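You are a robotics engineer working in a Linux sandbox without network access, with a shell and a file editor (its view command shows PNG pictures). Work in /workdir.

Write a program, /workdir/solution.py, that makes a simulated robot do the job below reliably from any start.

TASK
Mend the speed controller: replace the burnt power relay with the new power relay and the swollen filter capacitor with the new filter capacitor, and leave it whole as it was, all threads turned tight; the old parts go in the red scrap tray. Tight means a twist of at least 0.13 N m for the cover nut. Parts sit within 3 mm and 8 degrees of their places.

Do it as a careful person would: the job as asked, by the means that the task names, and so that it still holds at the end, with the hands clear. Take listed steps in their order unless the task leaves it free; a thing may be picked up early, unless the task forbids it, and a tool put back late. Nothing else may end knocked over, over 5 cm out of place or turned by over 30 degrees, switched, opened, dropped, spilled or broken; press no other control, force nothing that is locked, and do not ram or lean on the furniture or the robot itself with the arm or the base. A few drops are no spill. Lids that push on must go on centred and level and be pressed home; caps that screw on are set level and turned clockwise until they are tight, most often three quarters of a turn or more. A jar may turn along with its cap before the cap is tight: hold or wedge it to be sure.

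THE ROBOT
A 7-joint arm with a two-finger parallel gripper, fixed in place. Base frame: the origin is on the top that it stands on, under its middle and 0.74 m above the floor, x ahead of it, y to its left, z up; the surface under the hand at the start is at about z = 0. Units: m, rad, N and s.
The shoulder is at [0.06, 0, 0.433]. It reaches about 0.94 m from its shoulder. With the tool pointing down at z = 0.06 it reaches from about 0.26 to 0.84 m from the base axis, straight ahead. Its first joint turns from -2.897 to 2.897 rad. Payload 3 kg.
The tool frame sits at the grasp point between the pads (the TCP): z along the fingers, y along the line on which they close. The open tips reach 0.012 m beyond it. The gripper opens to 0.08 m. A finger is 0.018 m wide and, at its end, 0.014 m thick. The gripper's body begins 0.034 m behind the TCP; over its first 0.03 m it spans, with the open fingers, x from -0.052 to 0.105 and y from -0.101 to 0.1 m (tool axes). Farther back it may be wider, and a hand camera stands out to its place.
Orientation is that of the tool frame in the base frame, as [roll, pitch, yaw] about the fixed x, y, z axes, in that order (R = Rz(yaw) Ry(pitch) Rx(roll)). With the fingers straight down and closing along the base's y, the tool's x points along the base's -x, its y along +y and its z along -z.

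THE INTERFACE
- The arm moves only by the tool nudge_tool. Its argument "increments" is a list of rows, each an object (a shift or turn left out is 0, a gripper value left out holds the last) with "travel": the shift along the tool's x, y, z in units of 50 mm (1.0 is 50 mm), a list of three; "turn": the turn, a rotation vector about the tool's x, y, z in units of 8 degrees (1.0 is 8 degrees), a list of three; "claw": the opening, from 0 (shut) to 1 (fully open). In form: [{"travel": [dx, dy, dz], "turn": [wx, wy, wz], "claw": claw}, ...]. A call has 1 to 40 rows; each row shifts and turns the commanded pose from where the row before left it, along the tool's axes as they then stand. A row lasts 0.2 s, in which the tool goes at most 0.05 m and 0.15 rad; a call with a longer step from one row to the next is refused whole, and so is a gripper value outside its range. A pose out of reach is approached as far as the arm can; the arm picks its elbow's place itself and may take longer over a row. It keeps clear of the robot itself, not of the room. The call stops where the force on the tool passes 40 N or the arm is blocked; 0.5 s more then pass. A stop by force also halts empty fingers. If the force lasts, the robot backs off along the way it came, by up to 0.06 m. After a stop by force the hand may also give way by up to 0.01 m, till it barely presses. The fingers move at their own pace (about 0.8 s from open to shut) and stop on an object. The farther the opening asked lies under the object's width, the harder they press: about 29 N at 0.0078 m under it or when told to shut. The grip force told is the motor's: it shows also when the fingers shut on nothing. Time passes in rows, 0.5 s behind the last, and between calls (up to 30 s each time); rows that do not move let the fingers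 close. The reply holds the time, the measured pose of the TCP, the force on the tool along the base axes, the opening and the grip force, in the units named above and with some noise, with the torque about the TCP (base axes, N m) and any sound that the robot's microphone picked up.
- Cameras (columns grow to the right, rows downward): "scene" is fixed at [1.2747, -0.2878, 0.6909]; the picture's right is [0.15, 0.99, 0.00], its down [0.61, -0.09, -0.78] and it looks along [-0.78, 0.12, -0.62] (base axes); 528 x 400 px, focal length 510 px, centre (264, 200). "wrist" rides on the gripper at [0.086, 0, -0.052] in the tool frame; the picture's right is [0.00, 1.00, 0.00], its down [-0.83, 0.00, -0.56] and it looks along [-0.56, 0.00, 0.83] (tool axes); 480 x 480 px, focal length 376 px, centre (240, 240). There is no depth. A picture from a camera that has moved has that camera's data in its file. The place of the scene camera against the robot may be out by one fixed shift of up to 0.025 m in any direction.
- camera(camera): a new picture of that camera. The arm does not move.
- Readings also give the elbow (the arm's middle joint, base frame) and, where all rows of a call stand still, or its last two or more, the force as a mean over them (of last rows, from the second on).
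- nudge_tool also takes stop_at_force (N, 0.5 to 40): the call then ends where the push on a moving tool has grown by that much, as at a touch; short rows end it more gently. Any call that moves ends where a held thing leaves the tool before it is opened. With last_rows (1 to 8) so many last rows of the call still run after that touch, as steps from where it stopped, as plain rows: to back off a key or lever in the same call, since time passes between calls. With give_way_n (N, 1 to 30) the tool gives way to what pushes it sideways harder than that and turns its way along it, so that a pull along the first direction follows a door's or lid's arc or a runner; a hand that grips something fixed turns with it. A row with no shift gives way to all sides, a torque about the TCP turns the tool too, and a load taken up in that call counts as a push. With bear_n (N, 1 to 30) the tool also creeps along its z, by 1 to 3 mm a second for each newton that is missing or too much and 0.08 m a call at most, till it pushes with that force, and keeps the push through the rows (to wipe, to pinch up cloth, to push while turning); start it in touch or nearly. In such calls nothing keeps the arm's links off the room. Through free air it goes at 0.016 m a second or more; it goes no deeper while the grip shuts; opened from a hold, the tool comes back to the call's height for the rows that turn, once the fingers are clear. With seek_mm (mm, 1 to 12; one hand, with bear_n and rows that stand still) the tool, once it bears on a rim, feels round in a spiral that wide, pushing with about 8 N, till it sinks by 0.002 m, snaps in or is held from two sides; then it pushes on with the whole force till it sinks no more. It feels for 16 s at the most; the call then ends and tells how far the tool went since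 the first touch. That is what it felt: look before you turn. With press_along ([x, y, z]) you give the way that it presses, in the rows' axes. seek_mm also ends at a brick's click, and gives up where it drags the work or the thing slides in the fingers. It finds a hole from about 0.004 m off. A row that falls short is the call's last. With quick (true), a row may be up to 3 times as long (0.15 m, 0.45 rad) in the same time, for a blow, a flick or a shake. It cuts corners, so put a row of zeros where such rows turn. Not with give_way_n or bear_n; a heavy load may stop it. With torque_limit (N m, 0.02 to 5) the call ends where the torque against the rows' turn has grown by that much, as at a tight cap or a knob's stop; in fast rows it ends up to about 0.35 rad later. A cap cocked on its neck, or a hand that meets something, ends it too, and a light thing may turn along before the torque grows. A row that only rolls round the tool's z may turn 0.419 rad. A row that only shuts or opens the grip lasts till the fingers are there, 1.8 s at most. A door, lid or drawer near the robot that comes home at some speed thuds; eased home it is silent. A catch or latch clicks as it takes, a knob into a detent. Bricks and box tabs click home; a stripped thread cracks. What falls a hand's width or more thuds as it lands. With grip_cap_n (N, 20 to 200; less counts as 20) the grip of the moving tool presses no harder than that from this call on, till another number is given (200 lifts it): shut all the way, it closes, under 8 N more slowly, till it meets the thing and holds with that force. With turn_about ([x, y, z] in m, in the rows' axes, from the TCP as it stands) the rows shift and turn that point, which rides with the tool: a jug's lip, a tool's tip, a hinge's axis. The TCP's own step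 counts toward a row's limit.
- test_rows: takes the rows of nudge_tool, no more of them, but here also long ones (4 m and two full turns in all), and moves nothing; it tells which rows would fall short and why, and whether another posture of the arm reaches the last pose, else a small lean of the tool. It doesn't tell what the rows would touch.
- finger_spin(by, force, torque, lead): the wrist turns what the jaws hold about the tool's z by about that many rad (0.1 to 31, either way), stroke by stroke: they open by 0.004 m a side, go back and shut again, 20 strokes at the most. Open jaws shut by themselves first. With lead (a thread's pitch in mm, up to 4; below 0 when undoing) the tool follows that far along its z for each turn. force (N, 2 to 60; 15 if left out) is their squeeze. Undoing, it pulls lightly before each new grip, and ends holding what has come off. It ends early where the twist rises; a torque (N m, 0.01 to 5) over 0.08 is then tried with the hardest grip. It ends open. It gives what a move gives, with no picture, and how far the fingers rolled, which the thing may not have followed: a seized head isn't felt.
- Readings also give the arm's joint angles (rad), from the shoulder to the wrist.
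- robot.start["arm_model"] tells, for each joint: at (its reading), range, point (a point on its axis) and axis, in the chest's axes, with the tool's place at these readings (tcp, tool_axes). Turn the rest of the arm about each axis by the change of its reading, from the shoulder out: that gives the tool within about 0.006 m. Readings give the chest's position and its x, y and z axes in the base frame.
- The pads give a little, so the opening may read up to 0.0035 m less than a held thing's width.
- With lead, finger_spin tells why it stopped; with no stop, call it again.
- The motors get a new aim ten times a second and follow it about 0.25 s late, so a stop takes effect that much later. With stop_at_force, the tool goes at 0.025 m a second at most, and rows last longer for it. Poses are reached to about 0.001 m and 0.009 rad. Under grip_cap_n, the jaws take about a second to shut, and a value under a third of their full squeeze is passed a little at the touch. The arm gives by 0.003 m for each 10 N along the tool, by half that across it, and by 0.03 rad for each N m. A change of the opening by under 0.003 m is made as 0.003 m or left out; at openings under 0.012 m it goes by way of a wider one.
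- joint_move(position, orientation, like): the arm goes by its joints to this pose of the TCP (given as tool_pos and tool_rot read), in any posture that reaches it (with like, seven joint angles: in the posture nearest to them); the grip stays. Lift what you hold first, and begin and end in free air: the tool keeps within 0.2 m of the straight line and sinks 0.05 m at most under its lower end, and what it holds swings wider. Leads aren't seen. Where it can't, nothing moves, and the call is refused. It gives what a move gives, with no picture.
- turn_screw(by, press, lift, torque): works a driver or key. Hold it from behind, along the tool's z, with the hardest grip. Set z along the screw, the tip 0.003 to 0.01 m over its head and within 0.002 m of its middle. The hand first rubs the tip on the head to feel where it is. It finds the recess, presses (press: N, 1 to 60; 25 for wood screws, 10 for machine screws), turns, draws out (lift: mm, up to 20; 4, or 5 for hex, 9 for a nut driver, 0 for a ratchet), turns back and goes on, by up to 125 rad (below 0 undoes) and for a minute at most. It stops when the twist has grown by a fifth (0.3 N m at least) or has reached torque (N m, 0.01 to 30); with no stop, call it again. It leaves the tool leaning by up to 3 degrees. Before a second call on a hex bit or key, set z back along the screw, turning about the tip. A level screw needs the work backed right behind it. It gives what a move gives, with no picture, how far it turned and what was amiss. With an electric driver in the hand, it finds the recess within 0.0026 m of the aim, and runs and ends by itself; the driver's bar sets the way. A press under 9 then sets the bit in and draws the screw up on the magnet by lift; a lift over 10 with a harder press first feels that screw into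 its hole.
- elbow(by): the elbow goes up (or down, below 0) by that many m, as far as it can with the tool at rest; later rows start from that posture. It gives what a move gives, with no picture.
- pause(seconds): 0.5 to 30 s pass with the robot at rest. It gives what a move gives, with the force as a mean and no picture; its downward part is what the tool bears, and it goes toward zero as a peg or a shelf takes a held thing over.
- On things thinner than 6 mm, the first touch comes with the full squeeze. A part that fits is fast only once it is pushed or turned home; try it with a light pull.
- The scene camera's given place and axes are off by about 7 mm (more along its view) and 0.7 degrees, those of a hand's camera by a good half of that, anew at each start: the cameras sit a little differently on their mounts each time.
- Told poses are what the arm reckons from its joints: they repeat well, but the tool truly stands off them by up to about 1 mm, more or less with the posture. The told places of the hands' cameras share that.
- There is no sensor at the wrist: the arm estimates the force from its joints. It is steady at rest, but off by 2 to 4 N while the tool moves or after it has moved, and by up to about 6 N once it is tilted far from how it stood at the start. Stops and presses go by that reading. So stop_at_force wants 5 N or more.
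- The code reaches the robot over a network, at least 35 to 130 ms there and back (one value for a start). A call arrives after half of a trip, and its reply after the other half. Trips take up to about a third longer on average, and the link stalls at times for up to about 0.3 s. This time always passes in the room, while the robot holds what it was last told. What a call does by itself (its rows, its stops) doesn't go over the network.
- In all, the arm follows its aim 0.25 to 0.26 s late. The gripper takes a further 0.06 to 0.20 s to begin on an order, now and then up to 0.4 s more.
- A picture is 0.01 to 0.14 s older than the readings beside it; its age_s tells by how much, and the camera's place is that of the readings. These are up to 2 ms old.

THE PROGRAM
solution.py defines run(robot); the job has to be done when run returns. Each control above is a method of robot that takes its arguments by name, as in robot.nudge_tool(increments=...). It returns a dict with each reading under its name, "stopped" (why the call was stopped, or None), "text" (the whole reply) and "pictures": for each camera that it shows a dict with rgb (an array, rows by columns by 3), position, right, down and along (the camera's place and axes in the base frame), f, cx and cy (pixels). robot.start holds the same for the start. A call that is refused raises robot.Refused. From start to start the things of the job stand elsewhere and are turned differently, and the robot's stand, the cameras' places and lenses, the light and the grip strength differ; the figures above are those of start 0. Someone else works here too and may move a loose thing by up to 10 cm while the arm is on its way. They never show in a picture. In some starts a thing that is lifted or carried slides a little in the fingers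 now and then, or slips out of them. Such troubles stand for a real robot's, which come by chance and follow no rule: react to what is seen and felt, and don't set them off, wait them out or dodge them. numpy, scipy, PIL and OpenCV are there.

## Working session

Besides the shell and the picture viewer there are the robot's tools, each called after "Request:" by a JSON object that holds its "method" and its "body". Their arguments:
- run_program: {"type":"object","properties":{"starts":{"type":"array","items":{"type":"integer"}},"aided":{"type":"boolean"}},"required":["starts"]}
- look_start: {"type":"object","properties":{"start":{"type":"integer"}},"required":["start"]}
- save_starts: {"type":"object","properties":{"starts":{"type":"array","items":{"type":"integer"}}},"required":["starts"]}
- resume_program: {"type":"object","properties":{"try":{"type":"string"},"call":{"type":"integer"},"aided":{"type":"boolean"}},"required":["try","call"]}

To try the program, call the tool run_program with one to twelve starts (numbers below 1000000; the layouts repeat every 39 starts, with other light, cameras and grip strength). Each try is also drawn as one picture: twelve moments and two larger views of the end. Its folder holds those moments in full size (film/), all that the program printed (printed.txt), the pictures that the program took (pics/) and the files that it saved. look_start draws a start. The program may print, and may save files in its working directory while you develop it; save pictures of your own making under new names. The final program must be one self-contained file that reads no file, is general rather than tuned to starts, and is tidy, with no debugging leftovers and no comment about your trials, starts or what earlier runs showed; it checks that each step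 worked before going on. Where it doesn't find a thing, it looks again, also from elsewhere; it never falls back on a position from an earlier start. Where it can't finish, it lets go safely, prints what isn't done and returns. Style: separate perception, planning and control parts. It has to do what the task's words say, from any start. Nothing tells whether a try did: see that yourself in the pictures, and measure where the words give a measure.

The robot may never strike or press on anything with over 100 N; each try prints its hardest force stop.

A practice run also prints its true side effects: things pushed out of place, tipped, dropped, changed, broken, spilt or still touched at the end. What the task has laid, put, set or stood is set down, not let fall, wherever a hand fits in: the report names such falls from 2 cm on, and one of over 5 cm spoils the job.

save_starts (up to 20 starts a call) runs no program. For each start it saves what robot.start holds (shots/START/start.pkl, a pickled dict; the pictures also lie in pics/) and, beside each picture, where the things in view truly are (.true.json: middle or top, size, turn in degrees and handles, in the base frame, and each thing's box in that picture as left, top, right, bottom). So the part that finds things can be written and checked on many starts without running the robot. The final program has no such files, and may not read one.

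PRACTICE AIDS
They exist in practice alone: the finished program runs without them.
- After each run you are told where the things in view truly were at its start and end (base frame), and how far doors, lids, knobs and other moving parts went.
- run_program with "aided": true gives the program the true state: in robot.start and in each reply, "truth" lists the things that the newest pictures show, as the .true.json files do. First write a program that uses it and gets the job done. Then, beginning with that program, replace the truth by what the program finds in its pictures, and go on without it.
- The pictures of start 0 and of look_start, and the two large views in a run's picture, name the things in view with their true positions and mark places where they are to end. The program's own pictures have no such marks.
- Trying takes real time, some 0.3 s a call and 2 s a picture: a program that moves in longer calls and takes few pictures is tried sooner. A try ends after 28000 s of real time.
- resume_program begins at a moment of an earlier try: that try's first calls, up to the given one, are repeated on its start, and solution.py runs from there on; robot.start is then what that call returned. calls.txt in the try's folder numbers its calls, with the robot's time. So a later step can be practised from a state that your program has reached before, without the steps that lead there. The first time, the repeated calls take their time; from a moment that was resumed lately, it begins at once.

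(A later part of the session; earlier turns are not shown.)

```bash
cd /workdir && cat src/30_kin.py src/32_plan.py src/34_grasp.py
```

```text
# ------------------------------------------------------------------------------------------------
# Planning
# ------------------------------------------------------------------------------------------------

class Kinematics:
    """The arm's joints, for many postures at once."""

    LIMIT_MARGIN = 0.08
    STRAIGHTEST_ELBOW = 0.72

    def __init__(self, start):
        model = start["arm_model"]
        chest = frame(start["chest position"], np.array(start["chest axes"]).T)
        self.rest = np.array(model["at"])
        self.low, self.high = np.array(model["range"]).T + np.array([[1], [-1]]) * self.LIMIT_MARGIN
        self.low[3] = self.STRAIGHTEST_ELBOW
        self.points = carry(chest, model["point"])
        self.axes = unit(np.array(model["axis"]) @ chest[:3, :3].T)
        self.tool = chest @ frame(model["tcp"], turn(turn_vector(np.array(model["tool_axes"]).T)))
        self.cross = np.array([np.cross(np.eye(3), axis) for axis in self.axes])

    def forward(self, postures):
        """The tool poses, and a point on each joint's axis and its direction."""
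        count = len(postures)
        change = (postures - self.rest)[:, :, None, None]
        turns = np.eye(3) + np.sin(change) * self.cross + (1 - np.cos(change)) * (self.cross @ self.cross)
        rotation, offset = np.tile(np.eye(3), (count, 1, 1)), np.zeros((count, 3))
        points, axes = np.zeros((2, count, 7, 3))
        for joint in range(7):
            points[:, joint] = rotation @ self.points[joint] + offset
            axes[:, joint] = rotation @ self.axes[joint]
            rotation = rotation @ turns[:, joint]
            offset = points[:, joint] - rotation @ self.points[joint]
        poses = np.tile(np.eye(4), (count, 1, 1))
        poses[:, :3, :3] = rotation @ self.tool[:3, :3]
        poses[:, :3, 3] = rotation @ self.tool[:3, 3] + offset
        return poses, points, axes

    def solve(self, poses, seed=None):
        """Postures with the elbow up for these tool poses, and whether each one gets there."""
        poses = np.asarray(poses)
        postures = self._guess(poses) if seed is None else np.broadcast_to(seed, (len(poses), 7))
        for sweep in range(36):
            postures = np.clip(postures, self.low, self.high)
            reached, points, axes = self.forward(postures)
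            twist = Rotation.from_matrix(poses[:, :3, :3] @ reached[:, :3, :3].transpose(0, 2, 1))
            error = np.hstack([poses[:, :3, 3] - reached[:, :3, 3], 0.3 * twist.as_rotvec()])
            lever = np.cross(axes, reached[:, None, :3, 3] - points)
            transposed = np.concatenate([lever, 0.3 * axes], axis=2)
            jacobian = transposed.transpose(0, 2, 1)
            wish = np.maximum(0, self.low + 0.25 - postures) - np.maximum(0, postures - self.high + 0.25)
            wish[:, 3] = 0
            wish[:, 2] -= 0.4 * postures[:, 2]
            wish *= sweep < 26
            left = error[:, :, None] - jacobian @ wish[:, :, None]
            step = wish + (transposed @ np.linalg.solve(jacobian @ transposed + 1e-4 * np.eye(6), left))[..., 0]
            postures = postures + step / np.maximum(1, np.abs(step).max(axis=1, keepdims=True) / 0.4)
        postures = np.clip(postures, self.low, self.high)
        return postures, (np.linalg.norm(error, axis=1) < 4e-4) & (np.abs(postures[:, 2]) < 0.8)

    def _guess(self, poses):
        bearing = np.arctan2(poses[:, 1, 3], poses[:, 0, 3] - self.points[0, 0])
        heading = np.arctan2(-poses[:, 0, 1], poses[:, 1, 1])
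        middle = (self.low[6] + self.high[6]) / 2
        postures = np.tile([0, 0.7, 0, 1.8, 0, 0.7, 0], (len(poses), 1))
        postures[:, 0] = bearing
        postures[:, 6] = (bearing - heading - middle + np.pi) % (2 * np.pi) - np.pi + middle
        return postures

    def strain(self, postures):
        """How awkward the postures are: 0 well inside all limits, about 1 at a limit."""
        room = np.minimum(postures - self.low, self.high - postures)
        return (np.maximum(0, 1 - room / 0.35) ** 2).sum(axis=1) + 0.3 * np.abs(postures[:, 2])


def skin(near, far, spacing):
    """Points on the walls and ends of a prism between two four-cornered faces."""
    near, far = np.array(near, float), np.array(far, float)
    counts = [2 + int(np.linalg.norm(edge) / spacing) for edge in
              (near[1] - near[0], near[3] - near[0], far[0] - near[0])]
    a, b, c = (part.reshape(-1, 1) for part in np.meshgrid(*(np.linspace(0, 1, n) for n in counts)))
    ends = [(1 - b) * ((1 - a) * face[0] + a * face[1]) + b * ((1 - a) * face[3] + a * face[2])
            for face in (near, far)]
    return ((1 - c) * ends[0] + c * ends[1])[((a % 1 == 0) | (b % 1 == 0) | (c % 1 == 0))[:, 0]]


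def slab(z, x_range, y_range):
    (x0, x1), (y0, y1) = x_range, y_range
    return [(x0, y0, z), (x1, y0, z), (x1, y1, z), (x0, y1, z)]


CAMERA_CORNERS = [(0.094, -0.049), (0.106, -0.067), (0.087, -0.081), (0.074, -0.062)]
HAND_BODY = np.vstack([
    skin(slab(-0.034, (-0.02, 0.02), (-0.1, 0.1)), slab(-0.06, (-0.025, 0.025), (-0.101, 0.101)), 0.009),
    skin(slab(-0.075, (-0.028, 0.028), (-0.1, 0.1)), slab(-0.105, (-0.032, 0.032), (-0.1, 0.1)), 0.02),
    skin(slab(-0.044, (-0.052, -0.029), (-0.016, 0.016)), slab(-0.08, (-0.052, -0.029), (-0.016, 0.016)), 0.01),
    skin([(x, -0.013, z) for x, z in CAMERA_CORNERS], [(x, 0.013, z) for x, z in CAMERA_CORNERS], 0.009),
    skin(slab(-0.07, (0.07, 0.08), (-0.008, 0.008)), slab(-0.095, (0.03, 0.04), (-0.008, 0.008)), 0.012),
    skin(slab(-0.12, (-0.04, 0.04), (-0.09, 0.04)), slab(-0.17, (-0.04, 0.04), (-0.09, 0.04)), 0.025),
])


def finger_points(opening):
    """Points on both fingers in the tool frame."""
    inner = opening / 2
    finger = skin(slab(0.012, (-0.009, 0.009), (inner, inner + 0.014)),
                  slab(-0.034, (-0.011, 0.011), (inner, inner + 0.026)), 0.008)
    return np.vstack([finger, finger * [1, -1, 1]])


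def nearest(points, blocks, sight=0.03):
    """For each set of points, the least distance to any block, up to the range of sight."""
    least = np.full(points.shape[:-1], sight)
    for block in blocks:
        low = points[..., 2] < block.top + sight
        least[low] = np.minimum(least[low], block.distance(points[low]))
    return least.min(axis=-1)


def carry_each(poses, points):
    return points @ poses[:, :3, :3].transpose(0, 2, 1) + poses[:, None, :3, 3]


class Planner:
    """Chooses poses of the hand that the arm reaches and that keep clear of all things."""

    def __init__(self, kinematics, world):
        self.kinematics, self.world = kinematics, world

    def arm_room(self, postures, blocks):
        """The clearance of the wrist and the forearm, taken as a chain of balls."""
        poses, joints, _ = self.kinematics.forward(postures)
        flange = poses[:, :3, 3] - 0.21 * poses[:, :3, 2]
        balls = [(flange, 0.065), (flange - 0.045 * poses[:, :3, 2], 0.055), (joints[:, 4], 0.075)]
        balls += [(joints[:, 4] + share * (joints[:, 3] - joints[:, 4]), 0.11) for share in (0.2, 0.45)]
        return np.min([nearest(middle[:, None], blocks, radius + 0.03) - radius for middle, radius in balls], axis=0)

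    def room(self, poses, postures, opening, but=()):
        """The clearance of the hand and the arm in each pose.

        The finger tips may come close to the ground; they only have to stay above it.
        """
        ground, blocks = self.world.ground(), self.world.obstacles(but)
        fingers = carry_each(poses, finger_points(opening))
        return np.min([nearest(carry_each(poses, HAND_BODY), ground + blocks),
                       nearest(fingers, blocks) + 0.002,
                       np.where(nearest(fingers, ground) > 0.001, 0.03, -1),
                       self.arm_room(postures, ground + blocks)], axis=0)

    def rate(self, poses, opening, but=(), least=0.004, hover=0.0):
        """A cost for each pose, endless where the hand cannot be, and the postures."""
        poses = np.asarray(poses)
        postures, good = self.kinematics.solve(poses)
        if hover and good.any():
            above = poses[good]
            above[:, 2, 3] += hover
            good[good] = self.kinematics.solve(above, postures[good])[1]
        cost = np.full(len(poses), np.inf)
        if good.any():
            room = self.room(poses[good], postures[good], opening, but)
            tight = np.maximum(0, 1 - (room - least) / 0.016) ** 2
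            cost[good] = np.where(room >= least, 2 * tight + self.kinematics.strain(postures[good]), np.inf)
        return cost, postures

    def viewpoint(self, target, distance, posture, mount, tilts, unlike=(), along=(0, 0, -1)):
        """A pose of the hand from which its camera sees the target well, or None.

        The target shows a little above the middle of the picture. Directions of view near
        `along` are preferred, and those near the ones in `unlike` are avoided.
        """
        sight = unit(mount[:3, 2] - 0.1 * mount[:3, 1])
        poses, costs = [], []
        for heading, tilt, reach in itertools.product(np.arange(0, 360, 20), tilts, (1, 1.25, 1.6)):
            axes = hand_axes(heading * DEG, tilt * DEG)
            way = axes @ sight
            poses.append(frame(target - reach * distance * way - axes @ mount[:3, 3], axes))
            alike = sum(max(0, 1 - np.arccos(min(1, way @ other)) / (40 * DEG)) for other in unlike)
            costs.append(3 * (reach - 1) + 8 * alike + 3 * (1 - way @ along))
        poses = np.array(poses)
        cost, postures = self.rate(poses, 0.08, least=0.02)
        cost += costs + 0.4 * np.abs(postures - posture).max(axis=1)
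        around = target + 0.012 * np.array([X, -X, Y, -Y])
        blocks = [block for block in self.world.obstacles() if block.distance(target) > 0.012]
        for index in np.nonzero(np.isfinite(cost))[0]:
            eye = carry(poses[index], mount[:3, 3])
            cost[index] += 5 * np.any([block.hides(eye, around) for block in blocks], axis=0).mean()
        return poses[np.argmin(cost)] if np.isfinite(cost.min()) else None

    def views_from_above(self, height, x=0.0):
        """Upright poses over the controller that differ by quarter turns of the last joint alone."""
        place = carry(self.world.bench, (x, 0, height))
        bearing = np.arctan2(place[1], place[0] - self.kinematics.points[1, 0])
        poses = [frame(place, hand_axes(bearing - roll)) for roll in (-3.1, -1.55, 0, 1.55)]
        return [pose for pose, cost in zip(poses, self.rate(poses, 0.08)[0]) if np.isfinite(cost)]

    def sweep_room(self, start, end, opening):
        """The least clearance of the hand and its load while the joints run from start to end."""
        steps = 6 + int(np.abs(end - start).max() / 0.05)
        postures = np.linspace(start, end, steps)
        poses = self.kinematics.forward(postures)[0]
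        room = self.room(poses, postures, opening)
        load = self.world.held()
        if load:
            x, y, z = load.kind.half
            points = carry(load.in_hand, skin(slab(-z, (-x, x), (-y, y)), slab(z, (-x, x), (-y, y)), 0.01))
            room = np.minimum(room, nearest(carry_each(poses, points), self.world.ground() + self.world.obstacles()))
        return room.min() - min(0.012, room[0] - 0.002, room[-1] - 0.002)

    def route(self, posture, goal, opening):
        """Poses and postures by which the joints take the hand to the goal, as low as is safe."""
        start = self.kinematics.forward(posture[None])[0][0]
        (end,), (good,) = self.kinematics.solve([goal])
        if not good:
            raise Setback("a pose is out of reach")
        if self.sweep_room(posture, end, opening) >= 0:
            return [(goal, end)]
        lower = min(start[2, 3], goal[2, 3])
        for height in lower + np.array([0.025, 0.05, 0.075, 0.1, 0.14, 0.19, 0.25, 0.32]):
            legs = [(shifted(pose, (height - pose[2, 3]) * Z), seed)
                    for pose, seed in ((start, posture), (goal, end)) if pose[2, 3] < height - 0.005]
            postures, good = self.kinematics.solve([pose for pose, _ in legs], [seed for _, seed in legs])
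            chain = [posture, *postures, end]
            if good.all() and all(self.sweep_room(a, b, opening) >= 0 for a, b in zip(chain, chain[1:])):
                return list(zip([pose for pose, _ in legs] + [goal], chain[1:]))
        raise Setback("there is no free way for the arm")


PAD = 0.0065  # how far beyond the TCP the used part of the pads has its middle
HOVER = 0.06
GRIP_PLAYS, RELEASE_PLAY = (0.016, 0.01), 0.008
SMALL_TILTS, ALL_TILTS = (0, -8, 8, -16, -24), (0, -6, 6, -12, 12, -18, 18, -24, 24, -32, 32, 40, 48)
QUARTER_TURN_TILTS = (-36, -30, -24, 44, 50, 56)


def tip_drop(axes, up=Z):
    """How far the finger tips reach below the middle of the pads."""
    return (0.012 - PAD) * abs(up @ axes[:, 2]) + 0.009 * abs(up @ axes[:, 0])


def hand_on(point, axes):
    """The tool pose with the middle of the pads at that point."""
    return frame(point - PAD * axes[:, 2], axes)


def closing_ways(kind, pose):
    """The directions near the level along which the jaws can close on a thing, with its width."""
    axes = pose[:3, :3].T
    if kind is COVER:
        ways = [(axes[1], 2 * FAN_HALF)]
    elif not kind.is_round:
        ways = list(zip(axes, 2 * kind.half))
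    elif abs(pose[2, 2]) > 0.7:
        ways = [(turn(step * 20 * DEG * axes[2]) @ axes[0], 2 * kind.half[0]) for step in range(9)]
    else:
        ways = [(unit(np.cross(axes[2], Z)), 2 * kind.half[0]), (axes[2], 2 * kind.half[2])]
    return [(sign * way, width) for way, width in ways for sign in (1, -1) if abs(way[2]) < 0.72]


class Grasp:
    """A way to hold a thing, and its own direction that is to point up when it is let go.

    The jaws may come down askew; they then turn the thing straight as they close.
    """

    def __init__(self, in_hand, width, up, cost=0.0, askew=0.0, span=None):
        self.in_hand, self.width, self.up, self.cost = in_hand, width, up, cost
        self.askew, self.span = askew, span or width
        self.opening = None

    def tool(self, pose):
        """The tool pose for a pose of the held thing."""
        return pose @ inverse(self.in_hand)

    def straightened(self, pose):
        return nudged(pose, np.r_[0, 0, 0, self.askew * Z])

    def approach(self, pose):
        """The tool pose at which the jaws close on the thing where it lies."""
        return self.tool(self.straightened(pose))


def grasps_on(kind, pose, tilts, quarter_turn=False, askews=(0,), raises=(0,)):
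    """Grasps on a thing at that pose: to carry it as it lies, or to turn its top a quarter turn upward."""
    up = pose[:3, :3] @ kind.up(pose)
    if kind.is_round and abs(pose[2, 2]) > 0.7:
        askews = (0,)
    grasps = []
    for (closing, width), tilt in itertools.product(closing_ways(kind, pose), tilts):
        down = unit(closing * (up @ closing) - up)
        axes = np.c_[np.cross(closing, down), closing, down] @ turn(tilt * DEG * Y)
        ups = [up]
        if quarter_turn:
            ups.append(unit(down * (axes[:, 2] @ down) - axes[:, 2]))
            if (ups[1] - up) @ pose[:3, 2] < 0.5:
                continue
        point = pose[:3, 3].copy()
        for way in ups:
            half = kind.extent(pose, way)
            wanted = half + FAN_HEIGHT / 2 if kind is COVER else 0.0 if quarter_turn else half - 0.011
            point += max(wanted, tip_drop(axes, way) + 0.0022 - half) * way
        for askew, extra in itertools.product(askews, raises):
            if extra == 0 or (point - pose[:3, 3]) @ up + extra - tip_drop(axes, up) < kind.extent(pose, up) - 0.009:
                cost = (0 if quarter_turn else abs(tilt) / 12) + abs(askew) / 12 + extra / 0.004
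                span = 2 * kind.extent(pose, turn(askew * DEG * Z) @ closing) if askew else width
                grasps.append(Grasp(inverse(hand_on(point + extra * up, axes)) @ pose, width,
                                    ups[-1] @ pose[:3, :3], cost, askew * DEG, span))
    return grasps


class Strokes:
    """How the hand turns a nut: to and fro about the upright between two headings, at one tilt."""

    def __init__(self, tilt, low, high):
        self.tilt, self.low, self.high = tilt, low, high
        self.span = high - low

    def pose(self, nut_place, heading):
        axes = hand_axes(heading, self.tilt)
        return hand_on(nut_place + (tip_drop(axes) - 0.0042) * Z, axes)

    def arc(self, pose, nut_place, angle):
        """The poses by which the hand turns from a pose about the nut's axis; above 0 undoes."""
        count = 1 + int(abs(angle) / (0.12 if self.tilt else 0.3))
        return [level(nut_place, part) @ frame(-nut_place) @ pose for part in np.linspace(0, angle, count + 1)[1:]]


class TaskPlanner(Planner):
    """Chooses how to take a thing and where to put it.

    A goal is a pose of the thing together with a cost.
    """

    def rank(self, thing, grasps):
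        """The grasps that the hand can make, cheapest first; each is given its opening and its whole cost."""
        ranked = []
        for span in {round(grasp.span, 3) for grasp in grasps}:
            group = [grasp for grasp in grasps if round(grasp.span, 3) == span]
            tools = [grasp.approach(thing.pose) for grasp in group]
            costs = np.array([self.rate(tools, span + play, [thing], 0.003, HOVER)[0] + 0.6 * index
                              for index, play in enumerate(GRIP_PLAYS)])
            for grasp, options in zip(group, costs.T):
                grasp.opening, grasp.cost = span + GRIP_PLAYS[np.argmin(options)], grasp.cost + options.min()
            ranked += [grasp for grasp in group if np.isfinite(grasp.cost)]
        return sorted(ranked, key=lambda grasp: grasp.cost)

    def best_goal(self, thing, grasp, goals):
        """The cost and the pose of the best goal to which the grasp can bring the thing."""
        if not goals:
            return np.inf, None
        poses, extras = zip(*goals)
        costs = self.rate([grasp.tool(pose) for pose in poses], grasp.width + RELEASE_PLAY, [thing], 0.002, HOVER)[0]
        best = np.argmin(costs + extras)
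        return costs[best] + extras[best], poses[best]

    def choose(self, thing, grasps, goals_for):
        """The grasp with which the thing is best taken and brought to a goal, or None."""
        best, chosen = np.inf, None
        for tried, grasp in enumerate(self.rank(thing, grasps)):
            if grasp.cost >= best or (chosen and tried >= 6):
                break
            cost = grasp.cost + self.best_goal(thing, grasp, goals_for(grasp))[0]
            if cost < best:
                best, chosen = cost, grasp
        return chosen

    def footing(self, outlines):
        """For sets of points round a footprint, the height of the floor; NaN unless it is flat and bare."""
        floor = self.world.ground_height(outlines)
        bare = (self.world.chart.read(self.world.bare_table, outlines) > 0.5).mean(axis=1) > 0.9
        return np.where((floor > 0).all(axis=1) | ((floor == 0).all(axis=1) & bare), floor[:, 0], np.nan)

    def crowding(self, thing, footprints, wanted):
        """A cost for how near other things stand to each footprint.

        The wanted distances are those to low things, to tall things and to the parts still to be fetched.
        """
        world = self.world
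        blocks = world.obstacles([thing])
        awaited = [block for part in (world.new_relay, world.new_capacitor)
                   if part in world.loose() and part is not thing and part.pose is not None for block in part.blocks()]
        cost = 0
        for group, distance in zip((blocks, [block for block in blocks if block.top > 0.045], awaited), wanted):
            room = nearest(footprints + 0.015 * Z, group, distance)
            cost += np.where(room > 0.012, 3 * (1 - room / distance) ** 2, np.inf)
        return cost

    def bench_places(self, thing, step):
        """Places on a grid over the bench, with a cost for the way there and for an awkward reach."""
        places = bench_chart(self.world.bench, step).points.reshape(-1, 3)
        reach = np.hypot(places[:, 0] - self.kinematics.points[1, 0], places[:, 1])
        cost = 3 * np.linalg.norm(places - thing.place, axis=1) + 15 * np.maximum(0, np.abs(reach - 0.54) - 0.14)
        return places[reach < 0.86], cost[reach < 0.86]

    def spots(self, thing, count=8):
        """Free places for a small thing, well apart from each other, each with a cost."""
        places, cost = self.bench_places(thing, 0.02)
        outlines, footprints = (places[:, None] + np.c_[circle(radius, 12), np.zeros(12)] for radius in (0.03, 0.018))
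        floor = self.footing(outlines)
        cost += np.where(np.isnan(floor), np.inf, floor == 0) + self.crowding(thing, footprints, (0.05, 0.1, 0.1))
        spots = []
        while len(spots) < count and np.isfinite(cost.min()):
            best = np.argmin(cost)
            spots.append((places[best] + floor[best] * Z, cost[best]))
            cost[np.linalg.norm(places - places[best], axis=1) < 0.05] = np.inf
        return spots

    def tray_spots(self, thing):
        """Free places on the floor of the tray, each with a cost."""
        tray = self.world.tray
        others = self.world.obstacles(but=[thing, tray])
        spots = []
        for x, y in itertools.product((-0.03, 0.03, 0), (0, -0.014, 0.014)):
            place = carry(tray.pose, (x, y, TRAY_WALL - TRAY.half[2]))
            room = nearest((place + 0.01 * Z)[None], others, 0.04)
            if room > 0.023:
                spots.append((place, 50 * (0.04 - room) + 30 * abs(y) + (x == 0)))
        return spots

    def cover_goals(self, cover):
        """Free places where the cover stands flat on the jig or on the table."""
        places, way = self.bench_places(cover, 0.01)
        x, y = np.meshgrid(np.linspace(-1, 1, 9), np.linspace(-1, 1, 7))
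        grid = np.c_[x.ravel(), y.ravel(), np.zeros(x.size)]
        goals = []
        for yaw in yaw_of(self.world.bench) + np.array([0, 90, 20, 70, -20, -70]) * DEG:
            outline, footprint = (carry(level((0, 0, 0), yaw), grid * (COVER.half + margin)) for margin in (0.006, 0))
            floor = self.footing(places[:, None] + outline)
            flat = np.nonzero(~np.isnan(floor))[0]
            cost = way[flat] + self.crowding(cover, places[flat, None] + footprint, (0.03, 0.04, 0.12))
            for rank in range(0, min(np.isfinite(cost).sum(), 120), 6):
                best = np.argsort(cost)[rank]
                middle = places[flat[best]] + (floor[flat[best]] + COVER_HALF_HEIGHT) * Z
                goals += [(level(middle, yaw + flip), cost[best]) for flip in (0, np.pi)]
        return goals

    @staticmethod
    def goals_on(spots, kind, grasp, headings=12):
        """Goals on the spots, with the grasp's direction up, or not quite if the hand would lean far."""
        back = -grasp.in_hand[2, :3]
        lean = np.arccos(np.clip(back @ grasp.up, -1, 1))
        goals = []
        for short in (0, 7 * DEG, 13 * DEG) if lean > 30 * DEG else (0,):
            up = turn(short * unit(np.cross(grasp.up, back) + 1e-12)) @ grasp.up
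            tipped = frame(rotation=least_turn(up, Z) if up[2] > -0.9 else least_turn(-up, Z) @ turn(np.pi * X))
            for (place, cost), yaw in itertools.product(spots, np.arange(headings) * 2 * np.pi / headings):
                goals.append((level(place + kind.extent(tipped) * Z, yaw) @ tipped, cost + short / (9 * DEG)))
        return goals

    def goals_for_turning(self, thing):
        """Goals from which a thing that is not upright can then be given a quarter turn."""
        kind = thing.kind
        flat = kind.resting(frame(rotation=thing.pose[:3, :3]), 0.0)
        goals = [(level(place, yaw) @ flat, cost) for place, cost in self.spots(thing, 10)
                 for yaw in np.arange(0, 360, 24) * DEG]
        grasps = grasps_on(kind, flat, (-33, 50), quarter_turn=True)[:4]
        if not goals:
            return []
        following = np.min([self.rate([grasp.tool(pose) for pose, _ in goals], grasp.width + 0.03, [thing], 0.003)[0]
                            for grasp in grasps], axis=0)
        return [(pose, cost + min(more, 20)) for (pose, cost), more in zip(goals, following)]

    def strokes(self, nut, place):
        """The strokes, as upright and as long as may be, that turn a nut at that place."""
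        step = 0.1
        bearing = np.arctan2(place[1], place[0] - self.kinematics.points[1, 0])
        headings = bearing + np.arange(-22, 23) * step
        best, chosen = -np.inf, None
        for tilt in np.array([0, -8, -14, -20, -26]) * DEG:
            poses = [Strokes(tilt, 0, 0).pose(place, heading) for heading in headings]
            cost, postures = self.rate(poses, 0.034, [nut, self.world.cover], 0.001, HOVER)
            good = np.isfinite(cost) & (postures[:, 3] > self.kinematics.low[3] + 0.05)
            good[1:] &= np.abs(np.diff(postures[:, 6])) < 1
            for first, last in itertools.combinations(range(len(headings)), 2):
                if 10 <= last - first <= 36 and good[first:last + 1].all():
                    worth = (last - first) * step + 6 * tilt - 0.001 * abs(headings[first] + headings[last] - 2 * bearing)
                    if worth > best:
                        best, chosen = worth, Strokes(tilt, headings[first], headings[last])
        if chosen is None:
            raise Setback(f"the hand cannot turn the {nut.name}")
        return chosen

    def side_view(self, hover, point, opening):
        """A second pose from which to see a point: the first turned about it, or else raised."""
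        turned = [level(point, angle) @ frame(-point) @ hover for angle in (1.5, -1.5, 0.9, -0.9)]
        poses = turned + [shifted(hover, 0.05 * Z)]
        cost, postures = self.rate(poses + [hover], opening, least=0.01)
        cost = cost[:-1] + [0, 0, 1, 1, 4] + 9 * (np.abs(postures[:-1] - postures[-1]).max(axis=1) > 2)
        return poses[np.argmin(cost)] if np.isfinite(cost.min()) else hover
```

```bash
cd /workdir && cat src/40_arm.py src/42_scout.py
```

```text
# ------------------------------------------------------------------------------------------------
# Control
# ------------------------------------------------------------------------------------------------

class Arm:
    """Sends the moves, and keeps the latest readings and the commanded pose (the aim)."""

    FULL_OPENING = 0.08

    def __init__(self, robot):
        self.robot = robot
        self.sounds = ""
        self.note(robot.start)
        self.aim = self.pose

    def note(self, reply):
        self.pose = frame(reply["tool_pos"], Rotation.from_euler("xyz", reply["tool_rot"]).as_matrix())
        self.posture = np.array(reply["joint angles"])
        self.opening = reply["opening"]
        self.force = np.array(reply.get("mean force", reply["wrist_force"]))
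        self.twist = reply["ft_torque"][2]
        self.sounds += str(reply.get("heard", ""))
        self.stopped = reply["stopped"]

    def call(self, control, **arguments):
        try:
            self.note(getattr(self.robot, control)(**arguments))
        except self.robot.Refused as refusal:
            raise Setback(f"a move was refused ({refusal})")

    def follow(self, path, claw=None, rest=0, **options):
        """Set the jaws, run through the poses and rest for some rows; tell whether nothing stopped the hand."""
        poses = [self.aim, *path]
        steps = [inverse(start) @ end for start, end in zip(poses, poses[1:])]
        rows = [{"travel": (step[:3, 3] / 0.05).round(7).tolist(),
                 "turn": (turn_vector(step[:3, :3]) / (8 * DEG)).round(7).tolist()} for step in steps] + [{}] * rest
        if claw is not None:
            rows.insert(0, {"claw": min(1.0, claw / self.FULL_OPENING)})
        for first in range(0, len(rows), 40):
            self.call("nudge_tool", increments=rows[first:first + 40], **options)
            if self.stopped:
                way = unit(poses[-1][:3, 3] - poses[0][:3, 3] + 1e-12)
                on_line = shifted(poses[-1], way * (way @ (self.pose[:3, 3] - poses[-1][:3, 3])))
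                self.aim = on_line if "line" in self.stopped else self.pose
                return False
        self.aim = poses[-1]
        return True

    def line(self, goal, speed):
        """The poses on the straight way from the aim to the goal."""
        distance, angle = gap(self.aim, goal)
        count = 1 + int(max(distance / (0.2 * speed), angle / 0.12))
        whole = np.r_[goal[:3, 3] - self.aim[:3, 3], turn_vector(goal[:3, :3] @ self.aim[:3, :3].T)]
        return [nudged(self.aim, share * whole) for share in np.linspace(0, 1, count + 1)[1:]]

    def glide(self, goal, speed=0.1, **options):
        return self.follow(self.line(goal, speed), **options)

    def trust_readings(self, share):
        """In free air, put part of what the hand is off its aim down to the reckoning of the aim."""
        off = np.r_[self.pose[:3, 3] - self.aim[:3, 3], turn_vector(self.pose[:3, :3] @ self.aim[:3, :3].T)]
        self.aim = nudged(self.aim, share * off)

    def swing(self, goal, posture):
        """Go to the goal by the joints."""
        self.call("joint_move", position=goal[:3, 3].tolist(), like=posture.tolist(),
                  orientation=Rotation.from_matrix(goal[:3, :3]).as_euler("xyz").tolist())
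        self.aim = self.pose if self.stopped else goal
        if self.stopped:
            raise Setback(f"the arm was stopped on its way ({self.stopped})")

    def claw(self, opening, **options):
        self.follow([], claw=opening, **options)

    def rest(self, rows=1):
        self.follow([], rest=rows)

    def picture(self, camera):
        return self.robot.camera(camera=camera)["pictures"][camera]


class Hand:
    """Moves the hand among the things, and knows whether it still holds its load."""

    def __init__(self, arm, planner, world):
        self.arm, self.planner, self.world = arm, planner, world
        self.grasp = None

    def check_load(self):
        load = self.world.held()
        if load and self.arm.opening < self.grasp.width - 0.007:
            load.pose = load.in_hand = None
            raise Setback(f"the {load.name} slipped out of the fingers")

    def travel(self, goal):
        for pose, posture in self.planner.route(self.arm.posture, goal, self.arm.opening):
            self.arm.swing(pose, posture)
            self.check_load()

    def move(self, goal, speed=0.1, **options):
        """Go straight through free air."""
        free = self.arm.glide(goal, speed, **options)
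        self.check_load()
        if not free:
            raise Setback(f"the hand was stopped ({self.arm.stopped})")

    def rise(self, height=HOVER, speed=0.06):
        self.move(shifted(self.arm.aim, height * Z), speed)

    def steady(self, goal):
        """Come to rest in free air, as exactly at the goal as the joints' friction allows."""
        self.move(goal, 0.05, rest=2)
        for _ in range(3):
            if np.linalg.norm((self.arm.pose - goal)[:2, 3]) < 0.0004:
                break
            self.arm.trust_readings(0.5)
            self.move(goal, rest=2)

    def lower(self, goal, beyond=0.0, force=6):
        """Feel the way down to the goal, and up to so far beyond it; give the height that is left."""
        for target, speed in ((shifted(goal, 0.006 * Z), 0.025), (shifted(goal, -beyond * Z), 0.008)):
            stops = []
            while self.arm.aim[2, 3] > target[2, 3] and not self.arm.glide(target, speed, stop_at_force=force):
                self.check_load()
                stops.append(self.arm.pose[2, 3] - goal[2, 3])
                if stops[-1] < 0.0015 or (len(stops) > 1 and stops[-2] - stops[-1] < 0.001):
                    return stops[-1]
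        self.check_load()
        return self.arm.pose[2, 3] - goal[2, 3]

    def grip(self, thing, grasp):
        self.arm.claw(0.0, rest=1)
        if abs(self.arm.opening + 0.001 - grasp.width) > 0.003:
            raise Setback(f"the jaws missed the {thing.name}")
        self.hold(thing, grasp, inverse(self.arm.pose) @ grasp.straightened(thing.pose))

    def hold(self, thing, grasp, in_hand):
        self.grasp, thing.fitted = grasp, False
        thing.in_hand = grasp.in_hand = in_hand

    def release(self):
        load = self.world.held()
        load.pose, load.in_hand = self.arm.pose @ load.in_hand, None
        self.arm.claw(self.grasp.width + RELEASE_PLAY, rest=1)


class Scout:
    """Takes the cameras to where they see what is needed, and keeps the world up to date."""

    SWEEP = (0.28, 0.04, -0.15)

    def __init__(self, hand, start):
        self.hand, self.arm, self.planner, self.world = hand, hand.arm, hand.planner, hand.world
        self.cast, self.correction = colour_cast([start["pictures"]["wrist"]]), np.eye(4)
        self.told_mount = inverse(self.arm.pose) @ View(start["pictures"]["wrist"], self.cast).told

    @property
    def mount(self):
        return self.told_mount @ self.correction

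    def snap(self):
        """A picture of the hand camera, blind where the fingers and their load show."""
        self.arm.rest()
        self.hand.check_load()
        view = View(self.arm.picture("wrist"), self.cast, self.correction)
        for finger in np.split(finger_points(self.arm.opening), 2):
            view.shade(view.blind, carry(self.arm.pose, finger))
        load = self.world.held()
        if load:
            view.shade(view.blind, Block(self.arm.pose @ load.in_hand, -load.kind.half, load.kind.half).edge_points())
        return view

    def look_from(self, poses):
        views = []
        for pose in poses:
            self.hand.travel(pose)
            views.append(self.snap())
        return views

    def look_at(self, target, distance, tilts, **wishes):
        """A list with a view of the target, or an empty one if the camera gets to no place for it."""
        pose = self.planner.viewpoint(target, distance, self.arm.posture, self.mount, tilts, **wishes)
        if pose is not None and self.arm.opening < 0.07:
            self.arm.claw(self.arm.FULL_OPENING)
        return self.look_from([] if pose is None else [pose])

    def overview(self, y=-0.03, distance=0.4, tilts=(17, 26, 34), **wishes):
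        sweep = sorted(self.SWEEP, reverse=carry(inverse(self.world.bench), self.arm.pose[:3, 3])[0] > 0.06)
        return [view for x in sweep
                for view in self.look_at(carry(self.world.bench, (x, y, 0.01)), distance, tilts, **wishes)]

    def sight_controller(self):
        """The bench frame, roughly: from the scene camera, or else from the hand camera's look round."""
        picture = self.arm.picture("scene")
        yield from find_controller([View(picture, colour_cast([picture]))])
        for bearing in (0, -0.6, 0.6, -1.1, 1.1):
            self.world.bench = None
            target = carry(level((0, 0, 0), bearing), (0.66, 0, 0.05))
            yield from find_controller(self.look_at(target, 0.5, (0, 17, 34)))

    def find_bench(self):
        """Find the closed controller, calibrate the hand camera on it and map the bench."""
        world = self.world
        self.correction = np.eye(4)
        self.hand.rise(max(0.0, 0.36 - self.arm.pose[2, 3]), 0.15)
        for rough in self.sight_controller():
            world.assume_closed(rough)
            overview = self.overview()
            cast = colour_cast([{"rgb": view.rgb * self.cast} for view in overview])
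            for view in overview:
                view.rgb *= np.float32(self.cast / cast)
            self.cast = cast
            benches = [bench for view in overview[1::-1] for bench in find_controller([view])]
            if benches:
                break
        else:
            raise Setback("the controller is nowhere to be seen")
        world.assume_closed(benches[0])
        world.leaflet = map_table(overview, world.bench)[2]
        views = self.look_from(self.planner.views_from_above(0.17) + self.planner.views_from_above(0.21, 0.06)[-1:])
        correction, bench, matched = calibrate(views, world.bench)
        if matched < 0.7:
            raise Setback("the controller does not look as it should")
        self.correction = correction
        for view in overview:
            view.pose = view.told @ correction
        world.assume_closed(bench)
        world.chart, world.bare_table, world.leaflet = map_table(overview, bench)
        self.take_stock(overview)

    def take_stock(self, views):
        """Strike off the loose things that have left their places, and search for all that are lost."""
        world = self.world
        for thing in world.loose():
            if thing.pose is not None and has_gone(thing, views, world):
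                thing.pose = None
        for thing in world.loose():
            if thing.pose is None:
                thing.pose = look_for(thing, views, world)

    def survey(self):
        """Look over the bench, and again from other sides as long as something is missing."""
        ahead, left = self.world.bench[:3, 0], self.world.bench[:3, 1]
        sides = [dict(), dict(y=0.03, distance=0.3, tilts=(0, 17), along=left),
                 dict(y=-0.12, distance=0.3, tilts=(0, 17), along=-ahead), dict(tilts=(-10, 0), along=ahead)]
        for side in sides:
            self.take_stock(self.overview(**side))
            if all(thing.pose is not None for thing in self.world.loose()):
                return

    def require(self, thing):
        if thing.pose is None:
            self.survey()
        if thing.pose is None:
            raise Setback(f"the {thing.name} is nowhere to be seen")

    def inspect(self, thing):
        """Measure a loose thing from close by, from above and from both ends; give the views."""
        self.require(thing)
        distance = 0.3 if thing.kind in (COVER, TRAY) else 0.19
        views = self.look_at(thing.place, distance, (17, 34))
        for sign in (1, -1):
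            thing.pose = look_for(thing, views, self.world, thing.place) if views else thing.pose
            if thing.pose is None:
                raise Setback(f"the {thing.name} is not where it was")
            axis = thing.pose[:3, 2] if abs(thing.pose[2, 2]) < 0.7 else self.world.bench[:3, 0]
            ways = [unit(thing.place - view.eye) for view in views]
            axis = axis * np.sign(axis @ thing.place if sign > 0 or not ways else -axis @ ways[-1])
            views += self.look_at(thing.place, distance, (-15, 0), unlike=ways, along=axis)
        thing.pose = look_for(thing, views, self.world, thing.place)
        if thing.pose is None or has_gone(thing, views[-1:], self.world):
            thing.pose = None
            raise Setback(f"the {thing.name} is not where it was")
        return views

    def recheck(self, thing):
        """From where the hand hovers, make sure of a thing's place and correct it."""
        study = Study([self.snap()], thing.kind, thing.place, self.world.obstacles(but=[thing]))
        pose = study.fit(thing.pose, ON_THE_LEVEL)
        distance, angle = gap(pose, thing.pose)
        if study.matched(pose) < 0.45 or distance > 0.008 or angle > 0.25:
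            thing.pose = thing.pose if thing.fitted else None
            raise Setback(f"the {thing.name} is not where it was")
        thing.pose = pose

    def measure_load(self):
        """Measure how the held thing lies in the fingers."""
        load = self.world.held()
        view = self.snap()
        view.pose, view.blind = self.mount, 0 * view.blind
        study = Study([view], load.kind, load.in_hand[:3, 3])
        start = shifted(load.in_hand, -load.in_hand[1, 3] * Y)
        in_hand = study.fit(start, IN_THE_JAWS, (0.004, 0.002, 0.001, 0.0006))
        self.hand.hold(load, self.hand.grasp, in_hand)
        return study.matched(in_hand)

    def measure_fixture(self, kind, pose, hovers, but=()):
        """The pose of something upright on the controller, as seen from poses close to those of the work."""
        blocks = [block for block in self.world.obstacles(but) if block.top > pose[2, 3] + 0.001]
        study = Study(self.look_from(hovers), kind, pose[:3, 3], blocks)
        found = study.fit(pose, UPRIGHT, (0.005, 0.003, 0.0015, 0.0008))
        return found if study.matched(found) > 0.45 else None
```

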